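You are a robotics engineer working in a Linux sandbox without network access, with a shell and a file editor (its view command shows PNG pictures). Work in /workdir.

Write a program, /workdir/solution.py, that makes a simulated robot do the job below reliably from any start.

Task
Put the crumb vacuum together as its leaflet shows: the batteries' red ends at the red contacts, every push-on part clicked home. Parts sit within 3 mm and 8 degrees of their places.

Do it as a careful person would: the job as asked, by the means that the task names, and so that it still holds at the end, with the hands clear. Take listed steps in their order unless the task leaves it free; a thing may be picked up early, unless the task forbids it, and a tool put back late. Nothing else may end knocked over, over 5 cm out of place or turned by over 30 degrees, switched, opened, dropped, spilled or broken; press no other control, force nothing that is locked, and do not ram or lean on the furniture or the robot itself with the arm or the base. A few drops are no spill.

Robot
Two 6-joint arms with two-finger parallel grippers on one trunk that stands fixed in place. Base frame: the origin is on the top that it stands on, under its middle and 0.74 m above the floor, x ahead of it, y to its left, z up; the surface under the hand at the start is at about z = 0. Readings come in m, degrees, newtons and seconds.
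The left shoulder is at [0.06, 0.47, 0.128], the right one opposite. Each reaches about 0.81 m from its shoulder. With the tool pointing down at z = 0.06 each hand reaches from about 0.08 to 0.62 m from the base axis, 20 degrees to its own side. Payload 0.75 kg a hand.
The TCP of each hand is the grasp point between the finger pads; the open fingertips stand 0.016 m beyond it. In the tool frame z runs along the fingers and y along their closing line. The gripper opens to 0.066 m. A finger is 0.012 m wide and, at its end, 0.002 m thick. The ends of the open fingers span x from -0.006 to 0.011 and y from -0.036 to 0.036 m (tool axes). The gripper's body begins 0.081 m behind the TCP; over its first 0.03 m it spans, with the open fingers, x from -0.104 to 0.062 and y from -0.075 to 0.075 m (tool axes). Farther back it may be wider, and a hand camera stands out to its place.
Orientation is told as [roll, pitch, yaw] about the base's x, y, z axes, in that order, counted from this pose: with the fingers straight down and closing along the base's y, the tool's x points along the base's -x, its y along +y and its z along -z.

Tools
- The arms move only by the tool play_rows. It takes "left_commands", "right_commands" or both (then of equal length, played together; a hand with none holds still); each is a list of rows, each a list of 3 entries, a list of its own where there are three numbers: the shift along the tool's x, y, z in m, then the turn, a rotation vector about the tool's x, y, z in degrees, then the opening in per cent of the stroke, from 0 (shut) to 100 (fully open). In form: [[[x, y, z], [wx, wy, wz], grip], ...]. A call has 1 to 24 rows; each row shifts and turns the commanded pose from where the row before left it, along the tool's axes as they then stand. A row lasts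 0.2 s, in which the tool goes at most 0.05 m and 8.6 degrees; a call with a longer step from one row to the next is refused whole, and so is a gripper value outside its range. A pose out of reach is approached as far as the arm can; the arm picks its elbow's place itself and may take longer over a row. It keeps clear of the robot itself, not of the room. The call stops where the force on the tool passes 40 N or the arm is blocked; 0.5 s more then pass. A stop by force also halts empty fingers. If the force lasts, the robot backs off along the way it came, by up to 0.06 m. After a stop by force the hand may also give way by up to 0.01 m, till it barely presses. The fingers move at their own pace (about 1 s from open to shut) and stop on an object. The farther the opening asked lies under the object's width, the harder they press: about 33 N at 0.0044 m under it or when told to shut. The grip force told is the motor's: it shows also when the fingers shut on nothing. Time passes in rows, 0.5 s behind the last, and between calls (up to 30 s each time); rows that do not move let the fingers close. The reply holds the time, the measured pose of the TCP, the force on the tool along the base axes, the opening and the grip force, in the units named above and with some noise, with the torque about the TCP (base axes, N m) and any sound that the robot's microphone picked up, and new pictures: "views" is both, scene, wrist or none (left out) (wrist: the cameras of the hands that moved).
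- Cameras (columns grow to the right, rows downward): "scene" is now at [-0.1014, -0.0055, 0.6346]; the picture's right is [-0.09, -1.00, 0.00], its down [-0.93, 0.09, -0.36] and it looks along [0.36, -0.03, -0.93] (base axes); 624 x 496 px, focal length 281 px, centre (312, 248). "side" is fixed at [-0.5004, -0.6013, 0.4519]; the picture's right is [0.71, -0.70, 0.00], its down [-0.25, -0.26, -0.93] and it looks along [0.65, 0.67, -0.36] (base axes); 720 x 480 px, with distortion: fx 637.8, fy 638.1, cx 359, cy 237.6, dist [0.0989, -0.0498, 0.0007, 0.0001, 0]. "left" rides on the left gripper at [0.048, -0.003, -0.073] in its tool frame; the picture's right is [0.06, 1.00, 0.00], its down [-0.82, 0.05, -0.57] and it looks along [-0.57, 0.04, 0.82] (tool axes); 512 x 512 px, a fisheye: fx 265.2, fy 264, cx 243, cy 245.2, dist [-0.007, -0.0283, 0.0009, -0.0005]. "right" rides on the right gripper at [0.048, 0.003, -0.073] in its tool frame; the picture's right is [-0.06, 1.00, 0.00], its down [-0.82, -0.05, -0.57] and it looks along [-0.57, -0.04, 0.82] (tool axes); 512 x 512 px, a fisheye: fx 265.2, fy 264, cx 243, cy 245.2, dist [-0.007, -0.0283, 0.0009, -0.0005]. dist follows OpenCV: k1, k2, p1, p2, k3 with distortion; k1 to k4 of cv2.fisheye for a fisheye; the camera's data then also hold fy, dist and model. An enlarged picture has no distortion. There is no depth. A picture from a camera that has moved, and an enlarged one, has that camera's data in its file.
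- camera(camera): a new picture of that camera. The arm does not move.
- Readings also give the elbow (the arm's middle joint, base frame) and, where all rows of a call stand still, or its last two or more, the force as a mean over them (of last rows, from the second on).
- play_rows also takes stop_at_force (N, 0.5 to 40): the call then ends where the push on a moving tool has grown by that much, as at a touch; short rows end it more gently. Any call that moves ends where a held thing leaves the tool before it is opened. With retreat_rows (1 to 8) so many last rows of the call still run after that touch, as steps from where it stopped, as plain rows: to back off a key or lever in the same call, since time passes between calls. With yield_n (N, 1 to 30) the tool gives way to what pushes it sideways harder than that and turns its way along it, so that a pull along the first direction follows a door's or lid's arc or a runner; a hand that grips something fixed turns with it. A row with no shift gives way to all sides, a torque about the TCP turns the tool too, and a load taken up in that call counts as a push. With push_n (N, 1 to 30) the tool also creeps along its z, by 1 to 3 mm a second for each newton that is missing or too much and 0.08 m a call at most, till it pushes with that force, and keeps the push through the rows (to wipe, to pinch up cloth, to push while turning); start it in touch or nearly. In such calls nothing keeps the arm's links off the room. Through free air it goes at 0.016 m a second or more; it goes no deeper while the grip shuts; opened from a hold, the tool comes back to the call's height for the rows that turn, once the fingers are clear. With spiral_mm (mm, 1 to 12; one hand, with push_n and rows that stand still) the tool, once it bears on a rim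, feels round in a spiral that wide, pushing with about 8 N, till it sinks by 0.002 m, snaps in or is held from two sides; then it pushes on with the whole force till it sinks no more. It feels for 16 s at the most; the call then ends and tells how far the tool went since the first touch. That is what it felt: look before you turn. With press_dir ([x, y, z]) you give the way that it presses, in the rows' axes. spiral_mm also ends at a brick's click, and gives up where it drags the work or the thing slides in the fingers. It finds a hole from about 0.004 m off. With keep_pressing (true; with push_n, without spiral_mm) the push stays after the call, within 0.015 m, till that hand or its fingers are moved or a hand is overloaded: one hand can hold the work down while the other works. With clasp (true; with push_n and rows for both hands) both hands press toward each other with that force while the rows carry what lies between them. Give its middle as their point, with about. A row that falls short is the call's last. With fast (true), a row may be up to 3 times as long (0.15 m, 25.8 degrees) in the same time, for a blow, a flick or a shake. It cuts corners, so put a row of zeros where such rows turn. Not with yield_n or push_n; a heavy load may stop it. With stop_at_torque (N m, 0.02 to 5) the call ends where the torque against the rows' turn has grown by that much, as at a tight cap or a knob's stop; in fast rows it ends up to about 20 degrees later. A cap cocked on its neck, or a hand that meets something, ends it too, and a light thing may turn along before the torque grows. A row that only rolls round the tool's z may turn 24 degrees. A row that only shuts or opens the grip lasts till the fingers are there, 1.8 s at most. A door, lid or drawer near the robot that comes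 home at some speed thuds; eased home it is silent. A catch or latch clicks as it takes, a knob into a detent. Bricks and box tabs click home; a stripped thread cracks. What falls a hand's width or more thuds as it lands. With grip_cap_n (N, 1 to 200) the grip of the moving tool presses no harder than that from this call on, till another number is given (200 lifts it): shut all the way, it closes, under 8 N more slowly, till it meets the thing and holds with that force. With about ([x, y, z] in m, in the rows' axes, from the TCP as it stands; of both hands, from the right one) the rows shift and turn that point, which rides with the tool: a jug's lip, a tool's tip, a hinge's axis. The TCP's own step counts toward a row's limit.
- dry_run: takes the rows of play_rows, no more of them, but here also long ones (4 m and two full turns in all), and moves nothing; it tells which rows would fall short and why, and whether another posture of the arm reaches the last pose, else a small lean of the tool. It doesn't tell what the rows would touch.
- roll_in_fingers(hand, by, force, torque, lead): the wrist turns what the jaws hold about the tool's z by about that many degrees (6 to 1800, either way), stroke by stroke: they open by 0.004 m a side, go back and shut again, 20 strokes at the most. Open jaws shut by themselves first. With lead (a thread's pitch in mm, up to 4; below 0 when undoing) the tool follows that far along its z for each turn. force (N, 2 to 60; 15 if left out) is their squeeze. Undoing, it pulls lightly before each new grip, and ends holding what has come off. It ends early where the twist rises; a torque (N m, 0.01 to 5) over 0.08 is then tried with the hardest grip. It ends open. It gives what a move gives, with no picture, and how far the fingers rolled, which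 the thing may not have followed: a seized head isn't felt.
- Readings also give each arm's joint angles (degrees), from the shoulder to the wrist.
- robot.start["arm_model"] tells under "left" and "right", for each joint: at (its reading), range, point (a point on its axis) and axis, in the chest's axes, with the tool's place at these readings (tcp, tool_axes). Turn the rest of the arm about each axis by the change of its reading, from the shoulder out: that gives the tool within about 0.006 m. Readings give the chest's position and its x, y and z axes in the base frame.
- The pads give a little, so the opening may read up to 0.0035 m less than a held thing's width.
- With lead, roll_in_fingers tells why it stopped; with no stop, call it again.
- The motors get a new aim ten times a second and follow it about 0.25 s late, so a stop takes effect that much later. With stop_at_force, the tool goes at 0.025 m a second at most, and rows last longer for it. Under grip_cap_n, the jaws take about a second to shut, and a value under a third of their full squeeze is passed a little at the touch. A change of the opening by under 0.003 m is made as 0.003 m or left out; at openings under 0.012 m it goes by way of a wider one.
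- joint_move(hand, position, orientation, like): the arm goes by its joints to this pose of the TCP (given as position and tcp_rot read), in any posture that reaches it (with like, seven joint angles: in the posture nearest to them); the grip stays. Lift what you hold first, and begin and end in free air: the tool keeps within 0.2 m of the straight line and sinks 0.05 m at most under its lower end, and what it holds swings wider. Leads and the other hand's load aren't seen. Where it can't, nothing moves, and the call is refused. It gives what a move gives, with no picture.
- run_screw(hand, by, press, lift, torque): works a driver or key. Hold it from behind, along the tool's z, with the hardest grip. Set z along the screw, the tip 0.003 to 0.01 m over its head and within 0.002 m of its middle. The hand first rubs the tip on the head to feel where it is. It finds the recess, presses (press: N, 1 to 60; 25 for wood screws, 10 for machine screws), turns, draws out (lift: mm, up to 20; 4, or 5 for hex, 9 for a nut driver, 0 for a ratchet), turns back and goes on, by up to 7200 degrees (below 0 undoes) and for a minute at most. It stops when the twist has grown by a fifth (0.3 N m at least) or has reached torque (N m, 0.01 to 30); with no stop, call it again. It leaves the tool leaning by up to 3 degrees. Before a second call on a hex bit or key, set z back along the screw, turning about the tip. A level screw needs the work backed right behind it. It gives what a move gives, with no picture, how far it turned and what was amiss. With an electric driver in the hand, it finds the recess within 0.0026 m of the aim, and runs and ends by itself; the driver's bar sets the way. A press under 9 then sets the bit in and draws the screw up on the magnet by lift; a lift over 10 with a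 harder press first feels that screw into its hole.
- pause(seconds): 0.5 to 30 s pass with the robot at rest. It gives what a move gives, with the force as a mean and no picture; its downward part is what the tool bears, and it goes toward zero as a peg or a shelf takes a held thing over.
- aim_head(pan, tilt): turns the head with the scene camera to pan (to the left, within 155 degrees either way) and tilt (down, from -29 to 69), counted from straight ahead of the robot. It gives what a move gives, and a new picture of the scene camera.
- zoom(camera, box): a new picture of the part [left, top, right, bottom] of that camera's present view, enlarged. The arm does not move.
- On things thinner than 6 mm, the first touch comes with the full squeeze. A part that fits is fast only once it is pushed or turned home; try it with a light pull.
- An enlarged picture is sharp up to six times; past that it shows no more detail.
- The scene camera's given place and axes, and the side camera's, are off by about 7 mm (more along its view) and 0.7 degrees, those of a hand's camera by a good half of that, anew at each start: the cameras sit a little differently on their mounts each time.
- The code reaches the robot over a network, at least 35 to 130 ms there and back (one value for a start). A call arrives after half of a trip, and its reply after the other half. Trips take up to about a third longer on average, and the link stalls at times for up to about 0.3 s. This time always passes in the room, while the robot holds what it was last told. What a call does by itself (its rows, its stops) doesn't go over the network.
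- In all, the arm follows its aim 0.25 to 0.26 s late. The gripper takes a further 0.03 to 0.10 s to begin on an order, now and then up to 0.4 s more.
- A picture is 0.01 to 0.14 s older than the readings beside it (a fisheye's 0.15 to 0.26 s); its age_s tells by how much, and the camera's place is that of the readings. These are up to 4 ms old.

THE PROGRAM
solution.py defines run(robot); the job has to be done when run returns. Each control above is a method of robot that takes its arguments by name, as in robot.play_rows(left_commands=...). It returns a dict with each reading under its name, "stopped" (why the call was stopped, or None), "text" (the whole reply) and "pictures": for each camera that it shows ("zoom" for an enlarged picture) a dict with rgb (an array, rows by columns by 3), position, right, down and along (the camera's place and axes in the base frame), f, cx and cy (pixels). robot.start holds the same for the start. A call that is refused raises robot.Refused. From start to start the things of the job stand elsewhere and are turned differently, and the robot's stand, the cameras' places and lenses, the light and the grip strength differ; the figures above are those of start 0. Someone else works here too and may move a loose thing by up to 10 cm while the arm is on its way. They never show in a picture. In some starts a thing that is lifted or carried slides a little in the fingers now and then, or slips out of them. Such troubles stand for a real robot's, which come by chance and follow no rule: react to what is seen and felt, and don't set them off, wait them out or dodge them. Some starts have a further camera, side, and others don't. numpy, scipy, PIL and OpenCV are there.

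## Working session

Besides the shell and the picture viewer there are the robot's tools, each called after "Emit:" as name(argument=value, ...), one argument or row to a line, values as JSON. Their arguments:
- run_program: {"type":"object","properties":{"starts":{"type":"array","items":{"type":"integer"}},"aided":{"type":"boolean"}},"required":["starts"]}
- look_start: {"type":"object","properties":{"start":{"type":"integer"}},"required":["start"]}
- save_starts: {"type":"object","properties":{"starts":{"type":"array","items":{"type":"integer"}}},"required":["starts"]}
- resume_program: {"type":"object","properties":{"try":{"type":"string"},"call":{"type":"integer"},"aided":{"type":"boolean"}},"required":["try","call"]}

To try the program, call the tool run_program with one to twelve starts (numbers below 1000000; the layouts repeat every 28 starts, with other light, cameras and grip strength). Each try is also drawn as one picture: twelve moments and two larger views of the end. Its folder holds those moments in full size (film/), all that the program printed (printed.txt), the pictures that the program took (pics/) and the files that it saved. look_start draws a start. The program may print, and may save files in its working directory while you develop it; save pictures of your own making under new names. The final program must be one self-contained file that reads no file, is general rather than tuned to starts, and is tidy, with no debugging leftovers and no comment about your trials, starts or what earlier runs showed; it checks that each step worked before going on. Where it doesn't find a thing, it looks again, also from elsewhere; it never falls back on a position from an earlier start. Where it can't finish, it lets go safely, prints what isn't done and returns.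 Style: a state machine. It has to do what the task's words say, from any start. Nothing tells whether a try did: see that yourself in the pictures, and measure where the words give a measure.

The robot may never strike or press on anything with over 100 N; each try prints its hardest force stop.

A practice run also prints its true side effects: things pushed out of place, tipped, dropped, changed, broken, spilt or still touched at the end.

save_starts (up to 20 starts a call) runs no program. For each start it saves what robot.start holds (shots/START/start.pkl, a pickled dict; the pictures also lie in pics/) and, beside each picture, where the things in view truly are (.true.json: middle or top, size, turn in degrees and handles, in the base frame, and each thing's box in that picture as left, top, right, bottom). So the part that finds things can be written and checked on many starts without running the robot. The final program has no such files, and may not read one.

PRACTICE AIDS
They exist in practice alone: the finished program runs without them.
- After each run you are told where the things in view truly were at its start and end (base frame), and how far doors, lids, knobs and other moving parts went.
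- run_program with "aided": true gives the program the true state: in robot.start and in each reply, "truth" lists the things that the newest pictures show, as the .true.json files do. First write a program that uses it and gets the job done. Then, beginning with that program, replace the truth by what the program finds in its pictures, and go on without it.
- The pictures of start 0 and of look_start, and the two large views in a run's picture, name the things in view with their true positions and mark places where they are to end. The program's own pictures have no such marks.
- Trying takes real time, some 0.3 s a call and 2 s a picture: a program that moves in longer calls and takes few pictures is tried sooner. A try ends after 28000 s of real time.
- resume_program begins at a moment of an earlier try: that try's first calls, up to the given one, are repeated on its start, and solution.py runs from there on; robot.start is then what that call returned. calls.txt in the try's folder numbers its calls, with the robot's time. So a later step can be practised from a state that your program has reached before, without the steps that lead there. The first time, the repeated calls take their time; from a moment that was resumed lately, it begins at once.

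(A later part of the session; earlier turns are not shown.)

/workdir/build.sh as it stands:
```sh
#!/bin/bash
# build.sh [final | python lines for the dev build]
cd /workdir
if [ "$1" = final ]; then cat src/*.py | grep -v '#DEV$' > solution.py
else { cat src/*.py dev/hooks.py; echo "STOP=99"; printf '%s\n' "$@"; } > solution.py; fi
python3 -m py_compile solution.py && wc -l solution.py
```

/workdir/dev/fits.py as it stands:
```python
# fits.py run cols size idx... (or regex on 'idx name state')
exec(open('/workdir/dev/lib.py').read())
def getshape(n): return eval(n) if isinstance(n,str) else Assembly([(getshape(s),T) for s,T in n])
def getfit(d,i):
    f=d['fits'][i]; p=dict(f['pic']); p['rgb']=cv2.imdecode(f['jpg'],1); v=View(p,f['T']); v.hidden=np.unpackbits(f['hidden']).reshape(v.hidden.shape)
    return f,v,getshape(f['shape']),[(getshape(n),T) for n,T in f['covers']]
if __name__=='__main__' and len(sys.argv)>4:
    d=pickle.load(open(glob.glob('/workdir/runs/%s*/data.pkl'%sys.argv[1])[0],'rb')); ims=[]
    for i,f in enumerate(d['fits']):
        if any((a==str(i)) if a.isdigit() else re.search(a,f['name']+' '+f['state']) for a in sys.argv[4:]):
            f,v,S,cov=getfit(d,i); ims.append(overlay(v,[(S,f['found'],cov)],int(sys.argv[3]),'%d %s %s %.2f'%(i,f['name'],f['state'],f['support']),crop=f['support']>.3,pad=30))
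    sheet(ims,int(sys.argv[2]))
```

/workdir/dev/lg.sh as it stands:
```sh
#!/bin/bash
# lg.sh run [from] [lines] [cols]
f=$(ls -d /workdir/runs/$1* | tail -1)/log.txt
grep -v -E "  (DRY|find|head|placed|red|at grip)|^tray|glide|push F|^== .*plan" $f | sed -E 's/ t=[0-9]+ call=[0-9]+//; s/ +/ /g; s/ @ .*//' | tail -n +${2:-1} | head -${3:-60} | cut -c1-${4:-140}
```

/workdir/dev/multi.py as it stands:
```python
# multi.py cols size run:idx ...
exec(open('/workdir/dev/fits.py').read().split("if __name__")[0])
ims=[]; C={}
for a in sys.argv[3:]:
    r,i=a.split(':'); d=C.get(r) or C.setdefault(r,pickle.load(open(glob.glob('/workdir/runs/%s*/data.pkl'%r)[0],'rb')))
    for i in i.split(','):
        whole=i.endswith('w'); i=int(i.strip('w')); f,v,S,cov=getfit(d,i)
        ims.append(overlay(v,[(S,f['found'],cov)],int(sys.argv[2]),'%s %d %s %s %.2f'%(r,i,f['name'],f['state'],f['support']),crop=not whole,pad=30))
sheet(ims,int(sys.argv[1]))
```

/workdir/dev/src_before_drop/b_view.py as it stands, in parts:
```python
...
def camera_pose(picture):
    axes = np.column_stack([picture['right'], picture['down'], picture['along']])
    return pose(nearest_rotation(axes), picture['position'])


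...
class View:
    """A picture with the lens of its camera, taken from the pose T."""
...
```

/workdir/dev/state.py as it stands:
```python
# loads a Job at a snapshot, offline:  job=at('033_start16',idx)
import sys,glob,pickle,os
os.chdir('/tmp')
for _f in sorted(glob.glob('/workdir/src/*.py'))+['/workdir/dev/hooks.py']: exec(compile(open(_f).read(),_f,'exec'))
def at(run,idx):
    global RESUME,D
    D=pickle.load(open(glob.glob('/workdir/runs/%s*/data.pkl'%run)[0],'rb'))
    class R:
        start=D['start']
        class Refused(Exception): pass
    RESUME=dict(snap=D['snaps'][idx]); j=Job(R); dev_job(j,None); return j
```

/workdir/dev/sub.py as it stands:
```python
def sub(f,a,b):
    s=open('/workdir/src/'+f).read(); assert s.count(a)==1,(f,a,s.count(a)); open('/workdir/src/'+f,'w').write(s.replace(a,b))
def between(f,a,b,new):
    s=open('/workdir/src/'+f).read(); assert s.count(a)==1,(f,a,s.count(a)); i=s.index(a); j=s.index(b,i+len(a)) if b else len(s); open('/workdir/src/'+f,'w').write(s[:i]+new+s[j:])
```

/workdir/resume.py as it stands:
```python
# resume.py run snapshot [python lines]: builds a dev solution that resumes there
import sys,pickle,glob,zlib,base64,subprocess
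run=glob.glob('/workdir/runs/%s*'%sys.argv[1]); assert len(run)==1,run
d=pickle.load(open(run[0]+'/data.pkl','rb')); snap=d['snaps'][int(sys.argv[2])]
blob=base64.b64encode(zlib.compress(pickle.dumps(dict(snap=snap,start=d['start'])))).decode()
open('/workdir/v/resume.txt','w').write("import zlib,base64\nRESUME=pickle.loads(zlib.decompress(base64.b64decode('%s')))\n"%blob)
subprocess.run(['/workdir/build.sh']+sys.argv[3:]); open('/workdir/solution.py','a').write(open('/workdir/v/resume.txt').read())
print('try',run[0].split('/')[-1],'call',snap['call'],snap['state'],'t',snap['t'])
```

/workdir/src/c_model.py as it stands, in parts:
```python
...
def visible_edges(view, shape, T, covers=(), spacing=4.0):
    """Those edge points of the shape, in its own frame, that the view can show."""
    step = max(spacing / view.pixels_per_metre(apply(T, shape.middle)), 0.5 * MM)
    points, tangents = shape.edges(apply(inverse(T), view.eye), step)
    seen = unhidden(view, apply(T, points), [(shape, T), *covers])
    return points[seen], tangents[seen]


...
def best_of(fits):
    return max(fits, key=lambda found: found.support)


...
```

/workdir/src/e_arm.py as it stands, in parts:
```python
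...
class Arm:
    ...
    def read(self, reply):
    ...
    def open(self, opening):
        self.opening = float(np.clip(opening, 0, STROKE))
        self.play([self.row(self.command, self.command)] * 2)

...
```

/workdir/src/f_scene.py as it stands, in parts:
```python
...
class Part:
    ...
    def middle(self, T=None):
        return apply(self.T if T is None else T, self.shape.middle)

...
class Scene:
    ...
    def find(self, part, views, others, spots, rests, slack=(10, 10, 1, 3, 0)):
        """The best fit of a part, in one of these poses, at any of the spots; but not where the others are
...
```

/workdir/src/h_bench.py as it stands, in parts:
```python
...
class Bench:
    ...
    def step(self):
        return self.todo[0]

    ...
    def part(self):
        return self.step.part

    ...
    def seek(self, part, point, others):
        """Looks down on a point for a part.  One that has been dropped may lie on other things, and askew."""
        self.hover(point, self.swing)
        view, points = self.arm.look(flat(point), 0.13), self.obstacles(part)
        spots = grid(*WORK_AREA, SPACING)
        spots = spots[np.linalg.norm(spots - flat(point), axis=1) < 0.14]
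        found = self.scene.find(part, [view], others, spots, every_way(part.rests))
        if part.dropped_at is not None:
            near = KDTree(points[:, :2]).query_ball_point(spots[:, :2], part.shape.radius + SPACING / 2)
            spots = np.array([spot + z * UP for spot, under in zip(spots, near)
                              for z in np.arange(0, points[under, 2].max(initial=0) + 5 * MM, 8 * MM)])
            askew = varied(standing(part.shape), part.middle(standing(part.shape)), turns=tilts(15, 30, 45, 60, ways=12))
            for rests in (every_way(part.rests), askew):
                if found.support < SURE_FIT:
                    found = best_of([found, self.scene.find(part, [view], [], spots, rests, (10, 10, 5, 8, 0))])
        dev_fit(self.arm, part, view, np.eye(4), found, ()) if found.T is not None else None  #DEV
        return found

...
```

```bash
cd /workdir && dev/lg.sh 045 1 60 150; python3 resume.py 039_start33 57 "STOP=6" "MOST_STATES=45"
```

```text
== [0] recover mesh filter cpu=1
== [1] look_around mesh filter cpu=1
 fit#0 mesh filter sup 0.90 n 308 at [248. 34.4 45.7] d [248. 34.4 41.7] tilt 0.5 true [244. 31. 48.] 0
== [3] inspect mesh filter cpu=4
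 fit#1 dust pot sup 0.64 n 588 at [217.2 7.9 21.7] d [0.6 1.8 0.4] tilt 0.1 true [213. 6. 21.] 0
== [5] locate mesh filter cpu=6
 fit#2 mesh filter sup 0.85 n 449 at [247.3 34.8 46.4] d [-1.2 -1.5 0.7] tilt 0.5 true [244. 31. 48.] 0
== [6] pick mesh filter cpu=7
 fit#3 mesh filter sup 0.88 n 444 at [247.7 34.3 46.3] d [ 0.5 -0.4 -0. ] tilt 0.4 true [244. 31. 48.] 0
 width 4.8
 fit#4 mesh filter sup 0.89 n 341 at [247.1 35. 62. ] d [-1. 0.2 -0.2] tilt 0.3 true [243. 32. 64.] 0
== [7] carry mesh filter cpu=9
 fit#5 mesh filter sup 0.90 n 343 at [265.5 7.2 66.5] d [-0.6 0.2 0.2] tilt 0.2 true [262. 4. 68.] 0
 fit#6 dust pot sup 0.83 n 532 at [217.5 8.9 21.2] d [ 0.2 1. -0.5] tilt 0.1 true [213. 6. 21.] 0
 fit#7 mesh filter sup 0.88 n 344 at [179.6 -22.4 64.6] d [-0.7 0.6 0.1] tilt 0.6 true [175. -25. 66.] 0
 fit#8 dust pot sup 0.86 n 500 at [217.7 8.3 21.8] d [ 0.2 -0.6 0.6] tilt 0.1 true [213. 6. 21.] 0
== [8] insert mesh filter cpu=11
 left 0.17 False
== [9] check mesh filter cpu=12
 fit#9 dust pot sup 0.85 n 805 at [217.7 8.4 21.5] d [ 0.1 -0.2 -0. ] tilt 0.1 true [213. 6. 21.] 0
 fit#10 mesh filter sup 0.91 n 636 at [217.6 8.5 33.7] d [-0.4 1.5 0.3] tilt 0.1 true [213. 6. 35.] 0
 sits [-0.04 0.09 0.26] 0.051
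== [10] accept mesh filter cpu=13
1956 solution.py
try 039_start33 call 487 recover t 598.8
```

Emit:
resume_program(
  try="039_start33",
  call=487,
  aided=true,
)

```text
start 33: the program ran to its end; ended at 729 s after 45 calls; force stops 0; side effects: none; picture: runs/046_start33/film.png
truly, at the start (base frame, m): dust pot middle [0.185, -0.001, 0.021], turned -172.0 degrees; mesh filter middle [0.177, 0.174, 0.01], turned -94.0 degrees; fan wheel middle [0.077, 0.273, 0.013], turned -35.0 degrees; small motor middle [0.164, -0.265, 0.016], turned 130.0 degrees; red-tipped battery middle [0.108, -0.163, 0.011], turned -85.0 degrees; red-tipped battery middle [0.112, -0.213, 0.011], turned -85.0 degrees; inlet valve middle [0.1, 0.179, 0.009], turned 65.0 degrees; fan housing middle [0.185, 0.298, 0.02], turned -94.0 degrees; battery deck middle [0.244, -0.178, 0.019], turned -85.0 degrees; top shell middle [0.255, -0.301, 0.029], turned -85.0 degrees; push button middle [0.155, -0.363, 0.014], turned -13.0 degrees; crumb vacuum leaflet middle [0.477, 0.019, 0.133], turned -87.0 degrees; green parts tray middle [0.19, -0.245, 0.011], turned -85.0 degrees; green parts tray middle [0.121, 0.24, 0.007], turned -94.0 degrees; yellow cloth middle [0.318, -0.552, 0.019], its own corners [[0.415, -0.626, 0.001], [0.371, -0.531, 0.001], [0.205, -0.461, 0.001], [0.344, -0.548, 0.047]], 27% lying open
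truly, at the end (base frame, m): dust pot middle [0.185, -0.005, 0.021], turned -172.0 degrees; mesh filter middle [0.185, -0.006, 0.035], turned -69.0 degrees; fan wheel middle [0.184, -0.005, 0.055], turned -25.0 degrees; small motor middle [0.276, -0.018, 0.012], turned -91.0 degrees; red-tipped battery middle [0.108, -0.163, 0.011], turned -85.0 degrees; red-tipped battery middle [0.112, -0.213, 0.011], turned -85.0 degrees; inlet valve middle [0.185, -0.005, 0.017], turned 70.0 degrees; fan housing middle [0.185, -0.005, 0.05], turned -113.0 degrees; battery deck middle [0.185, -0.005, 0.076], turned -106.0 degrees; top shell middle [0.255, -0.301, 0.029], turned -85.0 degrees; push button middle [0.155, -0.363, 0.014], turned -13.0 degrees; green parts tray middle [0.19, -0.245, 0.011], turned -85.0 degrees; green duster middle [0.298, 0.554, 0.013], its own corners [[0.252, 0.494, 0.006], [0.265, 0.502, 0.013], [0.239, 0.519, 0.007], [0.295, 0.487, 0.013]], 29% lying open; green parts tray middle [0.121, 0.24, 0.007], turned -94.0 degrees; crumb vacuum leaflet middle [0.477, 0.019, 0.133], turned -87.0 degrees
Traceback (most recent call last):
  File "solution.py", line 1948, in run
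    try: _run(spy)
         ~~~~^^^^^
  File "solution.py", line 1845, in run
    Job(robot).run()
    ~~~~~~~~~~~~~~^^
  File "solution.py", line 1511, in run
    state = state()
  File "solution.py", line 1664, in pick
    part.not_at += [part.middle(self.found) - arm.drift] * (arm.width < step.width)
                   ~~~~~~~~~~~~~~~~~~~~~~~~~~~~~~~~~~~~~~^~~~~~~~~~~~~~~~~~~~~~~~~~
TypeError: can't multiply sequence by non-int of type 'numpy.bool'
```

```bash
cd /workdir && dev/lg.sh 046 1 70 150; python3 resume.py 039_start35 59 "STOP=6" "MOST_STATES=45"
```

```text
== [0] recover motor cpu=1
== [1] look_around motor cpu=1
 fit#0 motor sup 0.64 n 85 at [186.9 -2. 77.3] d [186.9 -2. 73.3] tilt 31.6 true [276. -18. 12.] 90
 fit#1 motor sup 0.44 n 62 at [158. 368.6 41.6] d [158. 368.6 37.6] tilt 28.8 true [276. -18. 12.] 90
 fit#2 motor sup 0.68 n 87 at [191.2 -4.5 78.3] d [191.2 -4.5 74.3] tilt 12.0 true [276. -18. 12.] 90
== [3] inspect motor cpu=88
 fit#3 dust pot sup 0.62 n 496 at [185.7 -9. 44.6] d [ 1.8 0.2 -0.8] tilt 0.5 true [185. -5. 21.] 0
== [5] locate motor cpu=91
 fit#4 motor sup 0.68 n 168 at [186.7 -11.6 82.4] d [ 8.9 -1.8 4. ] tilt 4.3 true [276. -18. 12.] 90
== [6] pick motor cpu=93
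 fit#5 motor sup 0.46 n 309 at [183.5 -14.7 81.8] d [-3. -3.2 -0.6] tilt 1.0 true [276. -18. 12.] 90
 width 0.0
Traceback (most recent call last):
 File "solution.py", line 1948, in run
 try: _run(spy)
 ~~~~^^^^^
 File "solution.py", line 1845, in run
 Job(robot).run()
 ~~~~~~~~~~~~~~^^
 File "solution.py", line 1511, in run
 state = state()
 File "solution.py", line 1664, in pick
 part.not_at += [part.middle(self.found) - arm.drift] * (arm.width < step.width)
 ~~~~~~~~~~~~~~~~~~~~~~~~~~~~~~~~~~~~~~^~~~~~~~~~~~~~~~~~~~~~~~~~
TypeError: can't multiply sequence by non-int of type 'numpy.bool'

1956 solution.py
try 039_start35 call 452 recover t 592.0
```

```bash
cd /workdir && python3 dev/multi.py 4 400 046_start33:0w,1w,2w,0,1,2,4,5; grep -n "\] \* (\|\] \* [a-z]" src/*.py
```

```text
src/b_view.py:71:        pixels = self.project((corners[:, None] * share + corners * (1 - share)).reshape(-1, 3))
src/b_view.py:92:            whole = np.s_[:size[1] * shrink, :size[0] * shrink]
src/c_model.py:61:            pp, pd, dd = (points[:, :2] ** 2).sum(1), (points[:, :2] * d[:, :2]).sum(1), (d[:, :2] ** 2).sum(1)
src/c_model.py:150:    line = pixels[:, None] + steps[:, None] * normals[:, None]
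src/c_model.py:151:    along = normals[:, None, ::-1] * [1.3, -1.3] * coarse
src/c_model.py:152:    c = sum(view.contrast(line + k * along, normals[:, None] * coarse) for k in (-1, 0, 1)) / 3
src/c_model.py:159:    return way, strength[rows, k] * (score[rows, k] > 0)
src/c_model.py:189:        goal = pixels + way[:, None] * normals
src/e_arm.py:184:        places = [self.command @ pose(rotation_by(spin * k / n), step[:3, 3] * k / n) for k in range(n + 1)]
src/h_bench.py:104:                if arm.reaches(path + [end] * bool(short)):
src/h_bench.py:173:        swings = [arm.tool[:3, 1] * angle for angle in range(-40, 41, 8)]
src/i_job.py:67:        lookouts = [(self.arm, missing.dropped_at)] * (missing.dropped_at is not None)
src/i_job.py:190:            part.not_at += [part.middle(self.found) - arm.drift] * (arm.width < step.width)
src/i_job.py:221:        tool = max(tools, key=lambda tool: np.sum(tool[:3, :3] * arm.goal[:3, :3]))
```

View /workdir/v/a.png

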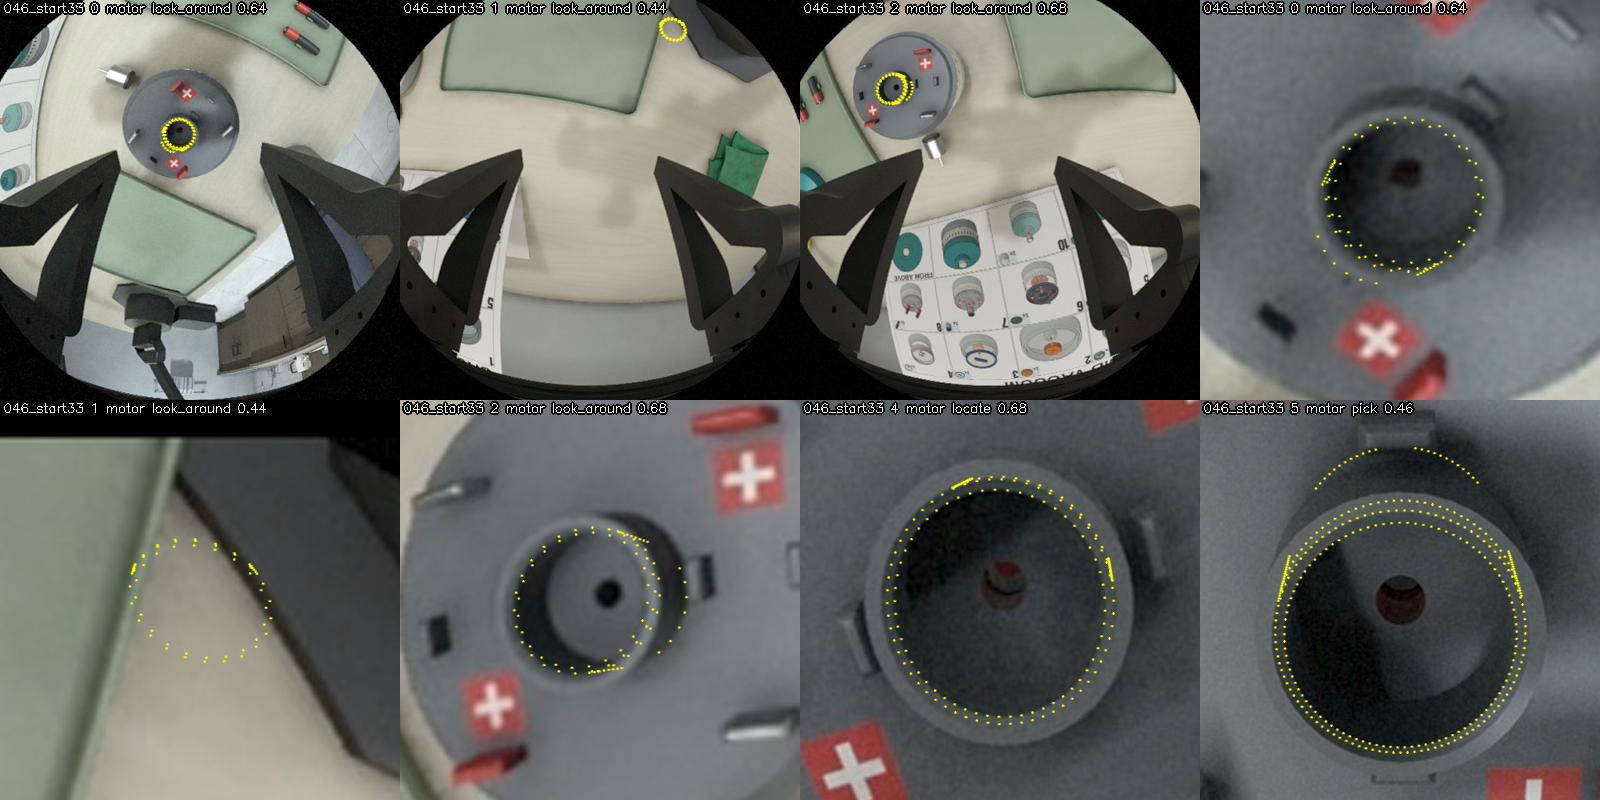

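```bash
cd /workdir && grep -n "find\|fit#" runs/046_start33/log.txt | head -14 | cut -c1-150; cat dev/fits.py | head -40
```

```text
3:  find motor 0 18 0.572 [ 0.28 -0.02  0.01]
4:  find motor 0 131 0.555 [ 0.19 -0.01  0.1 ]
5:  find motor 0 128 0.64 [0.19 0.   0.07]
6:  fit#0 motor sup 0.64 n 85 at [186.9  -2.   77.3] d [186.9  -2.   73.3] tilt 31.6 true [276. -18.  12.] 90
7:  find motor 0 4 0.384 [0.16 0.37 0.02]
8:  find motor 0 6 0.351 [0.15 0.39 0.02]
9:  find motor 0 7 0.441 [0.16 0.37 0.04]
10:  fit#1 motor sup 0.44 n 62 at [158.  368.6  41.6] d [158.  368.6  37.6] tilt 28.8 true [276. -18.  12.] 90
11:  find motor 0 16 0.637 [ 0.28 -0.02  0.01]
12:  find motor 0 100 0.634 [ 0.19 -0.    0.07]
13:  find motor 0 100 0.676 [ 0.19 -0.01  0.07]
14:  fit#2 motor sup 0.68 n 87 at [191.2  -4.5  78.3] d [191.2  -4.5  74.3] tilt 12.0 true [276. -18.  12.] 90
17:  fit#3 dust pot sup 0.62 n 496 at [185.7  -9.   44.6] d [ 1.8  0.2 -0.8] tilt 0.5 true [185.  -5.  21.] 0
20:  fit#4 motor sup 0.68 n 168 at [186.7 -11.6  82.4] d [ 8.9 -1.8  4. ] tilt 4.3 true [276. -18.  12.] 90
# fits.py run cols size idx... (or regex on 'idx name state')
exec(open('/workdir/dev/lib.py').read())
def getshape(n): return eval(n) if isinstance(n,str) else Assembly([(getshape(s),T) for s,T in n])
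def getfit(d,i):
    f=d['fits'][i]; p=dict(f['pic']); p['rgb']=cv2.imdecode(f['jpg'],1); v=View(p,f['T']); v.hidden=np.unpackbits(f['hidden']).reshape(v.hidden.shape)
    return f,v,getshape(f['shape']),[(getshape(n),T) for n,T in f['covers']]
if __name__=='__main__' and len(sys.argv)>4:
    d=pickle.load(open(glob.glob('/workdir/runs/%s*/data.pkl'%sys.argv[1])[0],'rb')); ims=[]
    for i,f in enumerate(d['fits']):
        if any((a==str(i)) if a.isdigit() else re.search(a,f['name']+' '+f['state']) for a in sys.argv[4:]):
            f,v,S,cov=getfit(d,i); ims.append(overlay(v,[(S,f['found'],cov)],int(sys.argv[3]),'%d %s %s %.2f'%(i,f['name'],f['state'],f['support']),crop=f['support']>.3,pad=30))
    sheet(ims,int(sys.argv[2]))
```

```bash
cd /workdir && python3 - <<'E'
exec(open('/workdir/dev/sub.py').read())
sub('h_bench.py',"""                    found = best_of([found, self.scene.find(part, [view], [], spots, rests, (10, 10, 5, 8, 0))])
""","""                    perched = self.scene.find(part, [view], [], spots, rests, (10, 10, 5, 8, 0))
                    perched.support -= 0.1      # of so many poses some match by chance
                    found = best_of([found, perched])
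""")
sub('i_job.py',"""            part.not_at += [part.middle(self.found) - arm.drift] * (arm.width < step.width)
""","""            if arm.width < step.width:
                part.not_at.append(part.middle(self.found) - arm.drift)
""")
E
python3 resume.py 039_start33 57 "STOP=6" "MOST_STATES=45"
```

```text
1959 solution.py
try 039_start33 call 487 recover t 598.8
```

Emit:
resume_program(
  try="039_start33",
  call=487,
  aided=true,
)

```text
start 33: the program ran to its end; ended at 888 s after 140 calls; force stops 0; side effects: none; picture: runs/047_start33/film.png
truly, at the start (base frame, m): dust pot middle [0.185, -0.001, 0.021], turned -172.0 degrees; mesh filter middle [0.177, 0.174, 0.01], turned -94.0 degrees; fan wheel middle [0.077, 0.273, 0.013], turned -35.0 degrees; small motor middle [0.164, -0.265, 0.016], turned 130.0 degrees; red-tipped battery middle [0.108, -0.163, 0.011], turned -85.0 degrees; red-tipped battery middle [0.112, -0.213, 0.011], turned -85.0 degrees; inlet valve middle [0.1, 0.179, 0.009], turned 65.0 degrees; fan housing middle [0.185, 0.298, 0.02], turned -94.0 degrees; battery deck middle [0.244, -0.178, 0.019], turned -85.0 degrees; top shell middle [0.255, -0.301, 0.029], turned -85.0 degrees; push button middle [0.155, -0.363, 0.014], turned -13.0 degrees; crumb vacuum leaflet middle [0.477, 0.019, 0.133], turned -87.0 degrees; green parts tray middle [0.19, -0.245, 0.011], turned -85.0 degrees; green parts tray middle [0.121, 0.24, 0.007], turned -94.0 degrees; yellow cloth middle [0.318, -0.552, 0.019], its own corners [[0.415, -0.626, 0.001], [0.371, -0.531, 0.001], [0.205, -0.461, 0.001], [0.344, -0.548, 0.047]], 27% lying open
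truly, at the end (base frame, m): dust pot middle [0.185, -0.005, 0.021], turned -172.0 degrees; small motor middle [0.185, -0.006, 0.08], turned 148.0 degrees; red-tipped battery middle [0.108, -0.163, 0.011], turned -85.0 degrees; red-tipped battery middle [0.112, -0.213, 0.011], turned -85.0 degrees; fan housing middle [0.185, -0.005, 0.05], turned -114.0 degrees; battery deck middle [0.185, -0.005, 0.076], turned -106.0 degrees; top shell middle [0.255, -0.301, 0.029], turned -85.0 degrees; push button middle [0.155, -0.363, 0.014], turned -13.0 degrees; green duster middle [0.298, 0.554, 0.013], its own corners [[0.252, 0.494, 0.006], [0.265, 0.502, 0.013], [0.239, 0.519, 0.007], [0.295, 0.487, 0.013]], 29% lying open; crumb vacuum leaflet middle [0.477, 0.019, 0.133], turned -87.0 degrees; green parts tray middle [0.19, -0.245, 0.011], turned -85.0 degrees; green parts tray middle [0.121, 0.24, 0.007], turned -94.0 degrees
truly, parts that move: brown box right front ear turns from 90 (shut) to 0 (open) degrees: -0 at the start, -0 to -0 on the way, -0 at the end; brown box right side turns from 90 (shut) to 0 (open) degrees: 0 at the start, 0 to 0 on the way, 0 at the end
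```

```bash
cd /workdir && dev/lg.sh 047 1 70 150; python3 resume.py 039_start35 59 "STOP=6" "MOST_STATES=45"
```

```text
== [0] recover motor cpu=1
== [1] look_around motor cpu=1
 fit#0 motor sup 0.57 n 73 at [277. -24.6 12. ] d [277. -24.6 8. ] tilt 90.4 true [276. -18. 12.] 90
 fit#1 motor sup 0.41 n 59 at [151.2 373.3 26.2] d [151.2 373.3 22.2] tilt 28.9 true [276. -18. 12.] 90
 fit#2 motor sup 0.64 n 68 at [279.5 -22. 11.9] d [279.5 -22. 7.9] tilt 90.5 true [276. -18. 12.] 90
 fit#3 motor sup 0.31 n 17 at [50.7 36.6 12. ] d [50.7 36.6 8. ] tilt 90.0 true [276. -18. 12.] 90
 fit#4 motor sup 0.60 n 24 at [-16.6 440.5 22.1] d [-16.6 440.5 18.1] tilt 19.2 true [276. -18. 12.] 90
 fit#5 motor sup 0.54 n 21 at [ 118.4 -230.1 42.6] d [ 118.4 -230.1 38.6] tilt 29.1 true [276. -18. 12.] 90
 fit#6 motor sup 0.72 n 65 at [277.4 -24. 12. ] d [277.4 -24. 8. ] tilt 90.3 true [276. -18. 12.] 90
== [3] inspect motor cpu=113
 fit#7 dust pot sup 0.61 n 545 at [186.1 -9.5 45.1] d [ 2.2 -0.3 -0.3] tilt 0.5 true [185. -5. 21.] 0
== [5] locate motor cpu=115
 fit#8 motor sup 0.68 n 203 at [276. -23.2 12.1] d [-3.7 0.8 0.1] tilt 89.3 true [276. -18. 12.] 90
== [6] pick motor cpu=117
 fit#9 motor sup 0.51 n 351 at [275.9 -22.6 12.4] d [-0. 0.6 0.3] tilt 88.6 true [276. -18. 12.] 90
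 width 22.6
 fit#10 motor sup 0.63 n 285 at [274.7 -25.2 29.5] d [-0.3 -0.1 0.6] tilt 88.9 true [275. -20. 28.] 90
== [7] put_down motor cpu=120
== [9] locate motor cpu=138
 fit#11 motor sup 0.64 n 164 at [ 233.6 -217.3 16.7] d [ 3.8 -6.9 0.1] tilt 89.1 true [ 237. -211. 16.] 90
== [10] pick motor cpu=139
 fit#12 motor sup 0.57 n 342 at [ 234. -215.9 17. ] d [0.4 1.4 0.2] tilt 88.2 true [ 237. -211. 16.] 90
 width 22.8
 fit#13 motor sup 0.68 n 198 at [ 233.7 -215.9 34.3] d [-0.3 -0.7 -0.3] tilt 90.6 true [ 237. -211. 33.] 90
== [11] carry motor cpu=142
 fit#14 motor sup 0.68 n 200 at [186.2 -14.6 115.7] d [ 0.4 -0.9 -0.7] tilt 0.4 true [185. -9. 116.] 1
 fit#15 dust pot sup 0.67 n 491 at [185.4 -9.3 44.6] d [-0.6 0.6 -0.5] tilt 0.4 true [185. -5. 21.] 0
== [12] insert motor cpu=145
 left -1.024 False
== [13] check motor cpu=145
 fit#16 dust pot sup 0.78 n 715 at [185.5 -9.9 45.2] d [-0.1 -0.4 0.6] tilt 0.3 true [185. -5. 21.] 0
 fit#17 motor sup 0.75 n 271 at [185.4 -11. 81.1] d [-1.1 -0.1 0.9] tilt 0.2 true [185. -6. 80.] 0
 sits [-0.06 -0.9 0.86] 0.286
== [14] accept motor cpu=147
1959 solution.py
try 039_start35 call 452 recover t 592.0
```

```bash
cd /workdir && ls dev; cat > dev/counts.py <<'E'
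exec(open('/workdir/dev/state.py').read())
for run in sys.argv[1:]:
    j=at(run,1); j.scene.views=[]
    for p in D['surveys'][0]:
        p=dict(p,rgb=cv2.imdecode(p['jpg'],1)); j.scene.views.append(View(p,camera_pose(p)))
    j2=at(run,2); out=[]
    for s in j2.todo:
        if s.part.T is not None and s.part.shape.radius<0.02:
            out.append((s.part.name,[len(visible_edges(v,s.part.shape,s.part.T)[0]) for v in j.scene.views]))
    print(out)
E
python3 dev/counts.py 037_start36 037_start52 037_start59
```

```text
base.py
batt.py
brief.sh
bundle.py
crop.py
deckposes.pkl
drop.py
e1.py
e2.py
e3.py
e4.py
e5.py
feas.py
fing.py
fits.py
hooks.py
hough.py
jl.py
kin.pkl
lg.sh
lib.py
mot.py
mot2.py
multi.py
poses.pkl
poses2.pkl
refit.py
rel.py
slides.py
src_before_drop
state.py
sub.py
sups.py
surv.py
t1.py
t10.py
t11.py
t12.py
t13.py
t14.py
t15.py
t16.py
t17.py
t18.py
t19.py
t2.py
t20.py
t21.py
t3.py
t30.py
t31.py
t32.py
t33.py
t34.py
t35.py
t36.py
t4.py
t40.py
t5.py
t6.py
t7.py
t8.py
t9.py
why.py
whyput.py
x1.py
x2.py
x3.py
x4.py
[('inlet valve', [72, 72, 0]), ('motor', [78, 0, 75]), ('first battery', [50, 0, 45]), ('second battery', [50, 0, 47]), ('push button', [0, 0, 60])]
[('inlet valve', [71, 71, 0]), ('motor', [0, 0, 68]), ('first battery', [50, 0, 45]), ('second battery', [50, 0, 45]), ('push button', [64, 0, 57])]
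[('inlet valve', [60, 58, 0]), ('motor', [72, 0, 74]), ('first battery', [42, 0, 45]), ('second battery', [44, 0, 45]), ('push button', [55, 0, 56])]
```

Emit:
resume_program(
  try="039_start35",
  call=452,
  aided=true,
)

```text
start 35: the program ran to its end; ended at 11087 s after 12668 calls; force stops 0; side effects: none; picture: runs/048_start35/film.png
truly, at the start (base frame, m): dust pot middle [0.174, 0.014, 0.021], turned 162.0 degrees; mesh filter middle [0.191, 0.158, 0.01], turned -142.0 degrees; fan wheel middle [0.096, 0.281, 0.013], turned -136.0 degrees; small motor middle [0.016, -0.252, 0.012], turned -172.0 degrees; red-tipped battery middle [0.099, -0.142, 0.011], turned -87.0 degrees; red-tipped battery middle [0.101, -0.192, 0.011], turned -87.0 degrees; inlet valve middle [0.079, 0.154, 0.009], turned -162.0 degrees; fan housing middle [0.21, 0.296, 0.02], turned -92.0 degrees; battery deck middle [0.234, -0.164, 0.019], turned -87.0 degrees; top shell middle [0.239, -0.288, 0.029], turned -87.0 degrees; push button middle [0.153, -0.24, 0.014], turned 49.0 degrees; crumb vacuum leaflet middle [0.493, 0.034, 0.133], turned -73.0 degrees; green parts tray middle [0.176, -0.229, 0.011], turned -87.0 degrees; green parts tray middle [0.148, 0.236, 0.007], turned -92.0 degrees; blue parts tray middle [0.338, -0.14, -0.22], turned -90.0 degrees; white parts tray middle [0.338, 0.12, -0.221], turned -90.0 degrees
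truly, at the end (base frame, m): dust pot middle [0.163, 0.018, 0.021], turned -77.0 degrees; mesh filter middle [0.163, 0.018, 0.035], turned 32.0 degrees; fan wheel middle [0.163, 0.018, 0.055], turned -20.0 degrees; small motor middle [0.249, 0.0, 0.012], turned -104.0 degrees; red-tipped battery middle [0.099, -0.142, 0.011], turned -87.0 degrees; red-tipped battery middle [0.101, -0.192, 0.011], turned -87.0 degrees; inlet valve middle [0.163, 0.018, 0.018], turned -43.0 degrees; fan housing middle [0.163, 0.018, 0.05], turned 3.0 degrees; battery deck middle [0.163, 0.018, 0.076], turned 19.0 degrees; top shell middle [0.239, -0.288, 0.029], turned -87.0 degrees; push button middle [0.153, -0.24, 0.014], turned 49.0 degrees; green duster middle [0.298, 0.554, 0.013], its own corners [[0.252, 0.494, 0.006], [0.265, 0.502, 0.013], [0.239, 0.519, 0.007], [0.295, 0.487, 0.013]], 29% lying open; yellow cloth middle [0.318, -0.552, 0.019], its own corners [[0.415, -0.626, 0.001], [0.371, -0.531, 0.001], [0.205, -0.461, 0.001], [0.344, -0.548, 0.047]], 27% lying open; green parts tray middle [0.177, -0.228, 0.011], turned -87.0 degrees; green parts tray middle [0.148, 0.236, 0.007], turned -92.0 degrees
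Setback in "locate": the left hand has no way to its goal
Setback in "locate": the right hand has no way to its goal
Setback in "locate": the motor is not where it was expected
Setback in "locate": the motor is not where it was expected
Not done: motor, first battery, second battery, top shell, push button
```

```bash
cd /workdir && dev/lg.sh 048 1 70 150; python3 resume.py 039_start42 44 "STOP=5" "MOST_STATES=45"
```

```text
== [0] recover motor cpu=1
== [1] look_around motor cpu=1
 fit#0 motor sup 0.54 n 88 at [188. 14.1 78.4] d [188. 14.1 74.4] tilt 11.8 true [383. 3. 12.] 90
 fit#1 motor sup 0.35 n 61 at [146.6 366.9 41.3] d [146.6 366.9 37.3] tilt 29.3 true [383. 3. 12.] 90
 fit#2 motor sup 0.55 n 56 at [392.9 8.3 12. ] d [392.9 8.3 8. ] tilt 89.6 true [383. 3. 12.] 90
 fit#3 motor sup 0.43 n 67 at [130.8 54.8 54.3] d [130.8 54.8 50.3] tilt 46.6 true [383. 3. 12.] 90
 fit#4 motor sup 0.67 n 20 at [-34.3 433.9 21.9] d [-34.3 433.9 17.9] tilt 17.8 true [383. 3. 12.] 90
== [3] inspect motor cpu=103
 fit#5 dust pot sup 0.67 n 529 at [180.3 16.3 44.5] d [ 1. 5. -0.9] tilt 0.3 true [173. 15. 21.] 0
== [5] locate motor cpu=105
!! SETBACK locate the left hand has no way to its goal
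== [6] recover motor cpu=112
== [7] survey motor cpu=112
== [9] inspect motor cpu=151
 fit#6 dust pot sup 0.75 n 527 at [184.5 14.7 43.4] d [-0.7 -6.7 -2.4] tilt 0.3 true [173. 15. 21.] 0
== [11] locate motor cpu=152
!! SETBACK locate the right hand has no way to its goal
== [12] recover motor cpu=160
== [13] survey motor cpu=160
== [15] look_around motor cpu=199
 fit#7 motor sup 0.55 n 73 at [187.8 22.6 76.3] d [187.8 22.6 72.3] tilt 30.5 true [383. 3. 12.] 90
 fit#8 motor sup 0.42 n 33 at [260.8 188.6 16. ] d [260.8 188.6 12. ] tilt 90.0 true [383. 3. 12.] 90
 fit#9 motor sup 0.40 n 59 at [128.9 -36.1 12. ] d [128.9 -36.1 8. ] tilt 90.3 true [383. 3. 12.] 90
 fit#10 motor sup 0.40 n 21 at [176.9 71. 16. ] d [176.9 71. 12. ] tilt 90.0 true [383. 3. 12.] 90
 fit#11 motor sup 0.40 n 67 at [ 34.3 388.8 12. ] d [ 34.3 388.8 8. ] tilt 90.1 true [383. 3. 12.] 90
 fit#12 motor sup 0.41 n 60 at [ 172.7 -247.2 42. ] d [ 172.7 -247.2 38. ] tilt 29.4 true [383. 3. 12.] 90
 fit#13 motor sup 0.45 n 52 at [236.2 83. 12. ] d [236.2 83. 8. ] tilt 90.1 true [383. 3. 12.] 90
 fit#14 motor sup 0.42 n 76 at [ 96.6 -170.8 16. ] d [ 96.6 -170.8 12. ] tilt 90.5 true [383. 3. 12.] 90
 fit#15 motor sup 0.49 n 71 at [ 72.2 -259. 15.9] d [ 72.2 -259. 11.9] tilt 90.6 true [383. 3. 12.] 90
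== [17] inspect motor cpu=353
 fit#16 dust pot sup 0.65 n 478 at [180.7 16.7 44.2] d [ 0.8 2.4 -1.7] tilt 0.4 true [173. 15. 21.] 0
== [19] locate motor cpu=356
 fit#17 motor sup 0.47 n 175 at [182.3 13.3 78.8] d [ -2. -11.6 2.5] tilt 177.8 true [383. 3. 12.] 90
 fit#18 motor sup 0.45 n 222 at [179.2 27.1 85. ] d [-5.1 2.2 6.6] tilt 14.0 true [383. 3. 12.] 90
!! SETBACK locate the motor is not where it was expected
== [20] recover motor cpu=362
== [21] survey motor cpu=362
== [23] inspect motor cpu=393
 fit#19 dust pot sup 0.62 n 531 at [184.8 15.8 44.5] d [-0. 1.2 -1.3] tilt 0.6 true [173. 15. 21.] 0
== [25] locate motor cpu=397
 fit#20 motor sup 0.44 n 172 at [ -84.5 -405.3 12.1] d [-15.6 -7.4 0.1] tilt 89.1 true [383. 3. 12.] 90
 fit#21 motor sup 0.40 n 169 at [ -71.5 -394.8 13.9] d [-2.6 3.1 -0.1] tilt 82.8 true [383. 3. 12.] 90
!! SETBACK locate the motor is not where it was expected
== [26] recover motor cpu=405
== [27] survey motor cpu=405
== [29] look_around motor cpu=446
 fit#22 motor sup 0.42 n 49 at [201.1 80.9 12. ] d [201.1 80.9 8. ] tilt 90.0 true [383. 3. 12.] 90
 fit#23 motor sup 0.30 n 68 at [133.7 378. 16. ] d [133.7 378. 12. ] tilt 90.0 true [383. 3. 12.] 90
 fit#24 motor sup 0.60 n 65 at [176.5 7.5 69.6] d [176.5 7.5 65.6] tilt 30.5 true [383. 3. 12.] 90
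 fit#25 motor sup 0.45 n 35 at [-65.4 210. 12. ] d [-65.4 210. 8. ] tilt 89.9 true [383. 3. 12.] 90
 fit#26 motor sup 0.49 n 77 at [ 82.9 386. 12. ] d [ 82.9 386. 8. ] tilt 90.2 true [383. 3. 12.] 90
 fit#27 motor sup 0.41 n 20 at [ 151.9 -245.4 40.1] d [ 151.9 -245.4 36.1] tilt 89.6 true [383. 3. 12.] 90
 fit#28 motor sup 0.75 n 56 at [397. 0.6 11.9] d [397. 0.6 7.9] tilt 90.8 true [383. 3. 12.] 90
== [31] inspect motor cpu=582
 fit#29 dust pot sup 0.74 n 541 at [184.5 15.8 44.4] d [-0.6 0.1 -1.3] tilt 0.3 true [173. 15. 21.] 0
== [33] locate motor cpu=584
 fit#30 motor sup 0.72 n 153 at [396. 1.5 12.2] d [-0.6 0.8 0.3] tilt 88.4 true [383. 3. 12.] 90
== [34] pick motor cpu=585
 fit#31 motor sup 0.55 n 292 at [393.8 -1. 12.5] d [-2.3 -2.5 0.3] tilt 89.0 true [383. 3. 12.] 90
 width 22.7
 fit#32 motor sup 0.65 n 177 at [391.1 -2.9 29.9] d [-0.8 -0.3 0.7] tilt 88.3 true [380. 1. 29.] 90
== [35] carry motor cpu=588
 fit#33 motor sup 0.68 n 177 at [185.1 12. 117. ] d [-0.4 0.3 -0.1] tilt 1.7 true [175. 11. 117.] 3
 fit#34 dust pot sup 0.74 n 470 at [183.7 16.9 45.5] d [-0.6 1.1 1.1] tilt 0.3 true [173. 15. 21.] 0
== [36] give_up motor cpu=592
 TEXT 11075.6 heard: thud
1959 solution.py
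try 039_start42 call 356 recover t 461.6
```

```bash
cd /workdir; tail -n 4 runs/048_start35/log.txt | cut -c1-900; tail -n 4 runs/048_start35/log.txt | awk '{print length($0)}'; grep "push F" runs/048_start35/log.txt | tail -1 | rev | cut -c1-500 | rev; grep -n "while " src/*.py; du -sh runs/048_start35
```

```text
  fit#34 dust pot sup 0.74 n 470 at [183.7  16.9  45.5] d [-0.6  1.1  1.1] tilt 0.3 true [173.  15.  21.] 0
== [36] give_up motor t=1334 call=729 cpu=592
    push F0:144.2(1.3,-3.0|0N) F3:138.9(-2.4,-3.2|-0N) F0:145.0(0.3,-1.2|3N) F3:138.2(-2.7,-3.2|-1N) F0:144.2(0.0,-0.7|4N) F3:136.1(-2.4,-4.1|-2N) F0:143.3(-0.1,-1.3|2N) F3:135.9(-3.9,-2.5|-2N) F0:141.0(0.4,-1.3|3N) F3:134.7(-3.6,-1.7|-0N) F0:140.6(-1.1,-0.2|3N) F3:133.2(-3.9,-2.3|-2N) F0:139.5(-0.7,-0.0|3N) F3:131.5(-3.6,-2.5|-2N) F0:137.8(0.1,-0.8|3N) F3:129.1(-3.6,-2.9|-2N) F0:134.7(-0.6,-1.0|3N) F3:128.3(-3.5,-2.3|-0N) F0:133.2(-0.7,-0.9|3N) F3:125.5(-3.8,-2.3|-1N) F0:130.9(-0.3,-0.4|3N) F3:123.1(-3.2,-2.9|0N) F0:129.4(-0.2,-1.4|4N) F3:123.3(-2.8,-2.9|-0N) F0:128.4(0.3,-1.7|2N) F3:123.4(-3.3,-2.0|-0N) F0:128.4(-0.6,-1.0|2N) F3:123.3(-3.0,-1.7|-1N) F0:128.2(-1.6,0.1|3N) F3:123.3(-2.1,-3.0|2N) F0:128.2(-0.8,-0.8|2N) F3:123.5(-3.2,-1.8|1N) F0:128.5(-0.3,-1.0|2N) F3:123.1(-2.5,-2.4|1N) F0:128.2(-0.9,-0.5|3N) F3:123.5(-3.2,-2.5|-0N) F0:128.4(-0.6,-1.3|1N) F3:123.3(-3.4,-2.0|1N) F0:129.6(-
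  TEXT 11075.6 heard: thud
107
45
299794
26
src/c_model.py:260:    while found.count:
src/e_arm.py:269:        while height > -beyond and bearing_down <= (force if height < entry else min(force, 9)):
src/f_scene.py:179:        while fits:
src/g_steps.py:35:    force: how hard it may be pushed while held; short: how far over its seat it is let go;
src/h_bench.py:85:        while clearance(tool, self.arm.opening, points, spread) < margin:
src/i_job.py:31:        while state:
33M	runs/048_start35bash: rev: command not found
bash: rev: command not found
```

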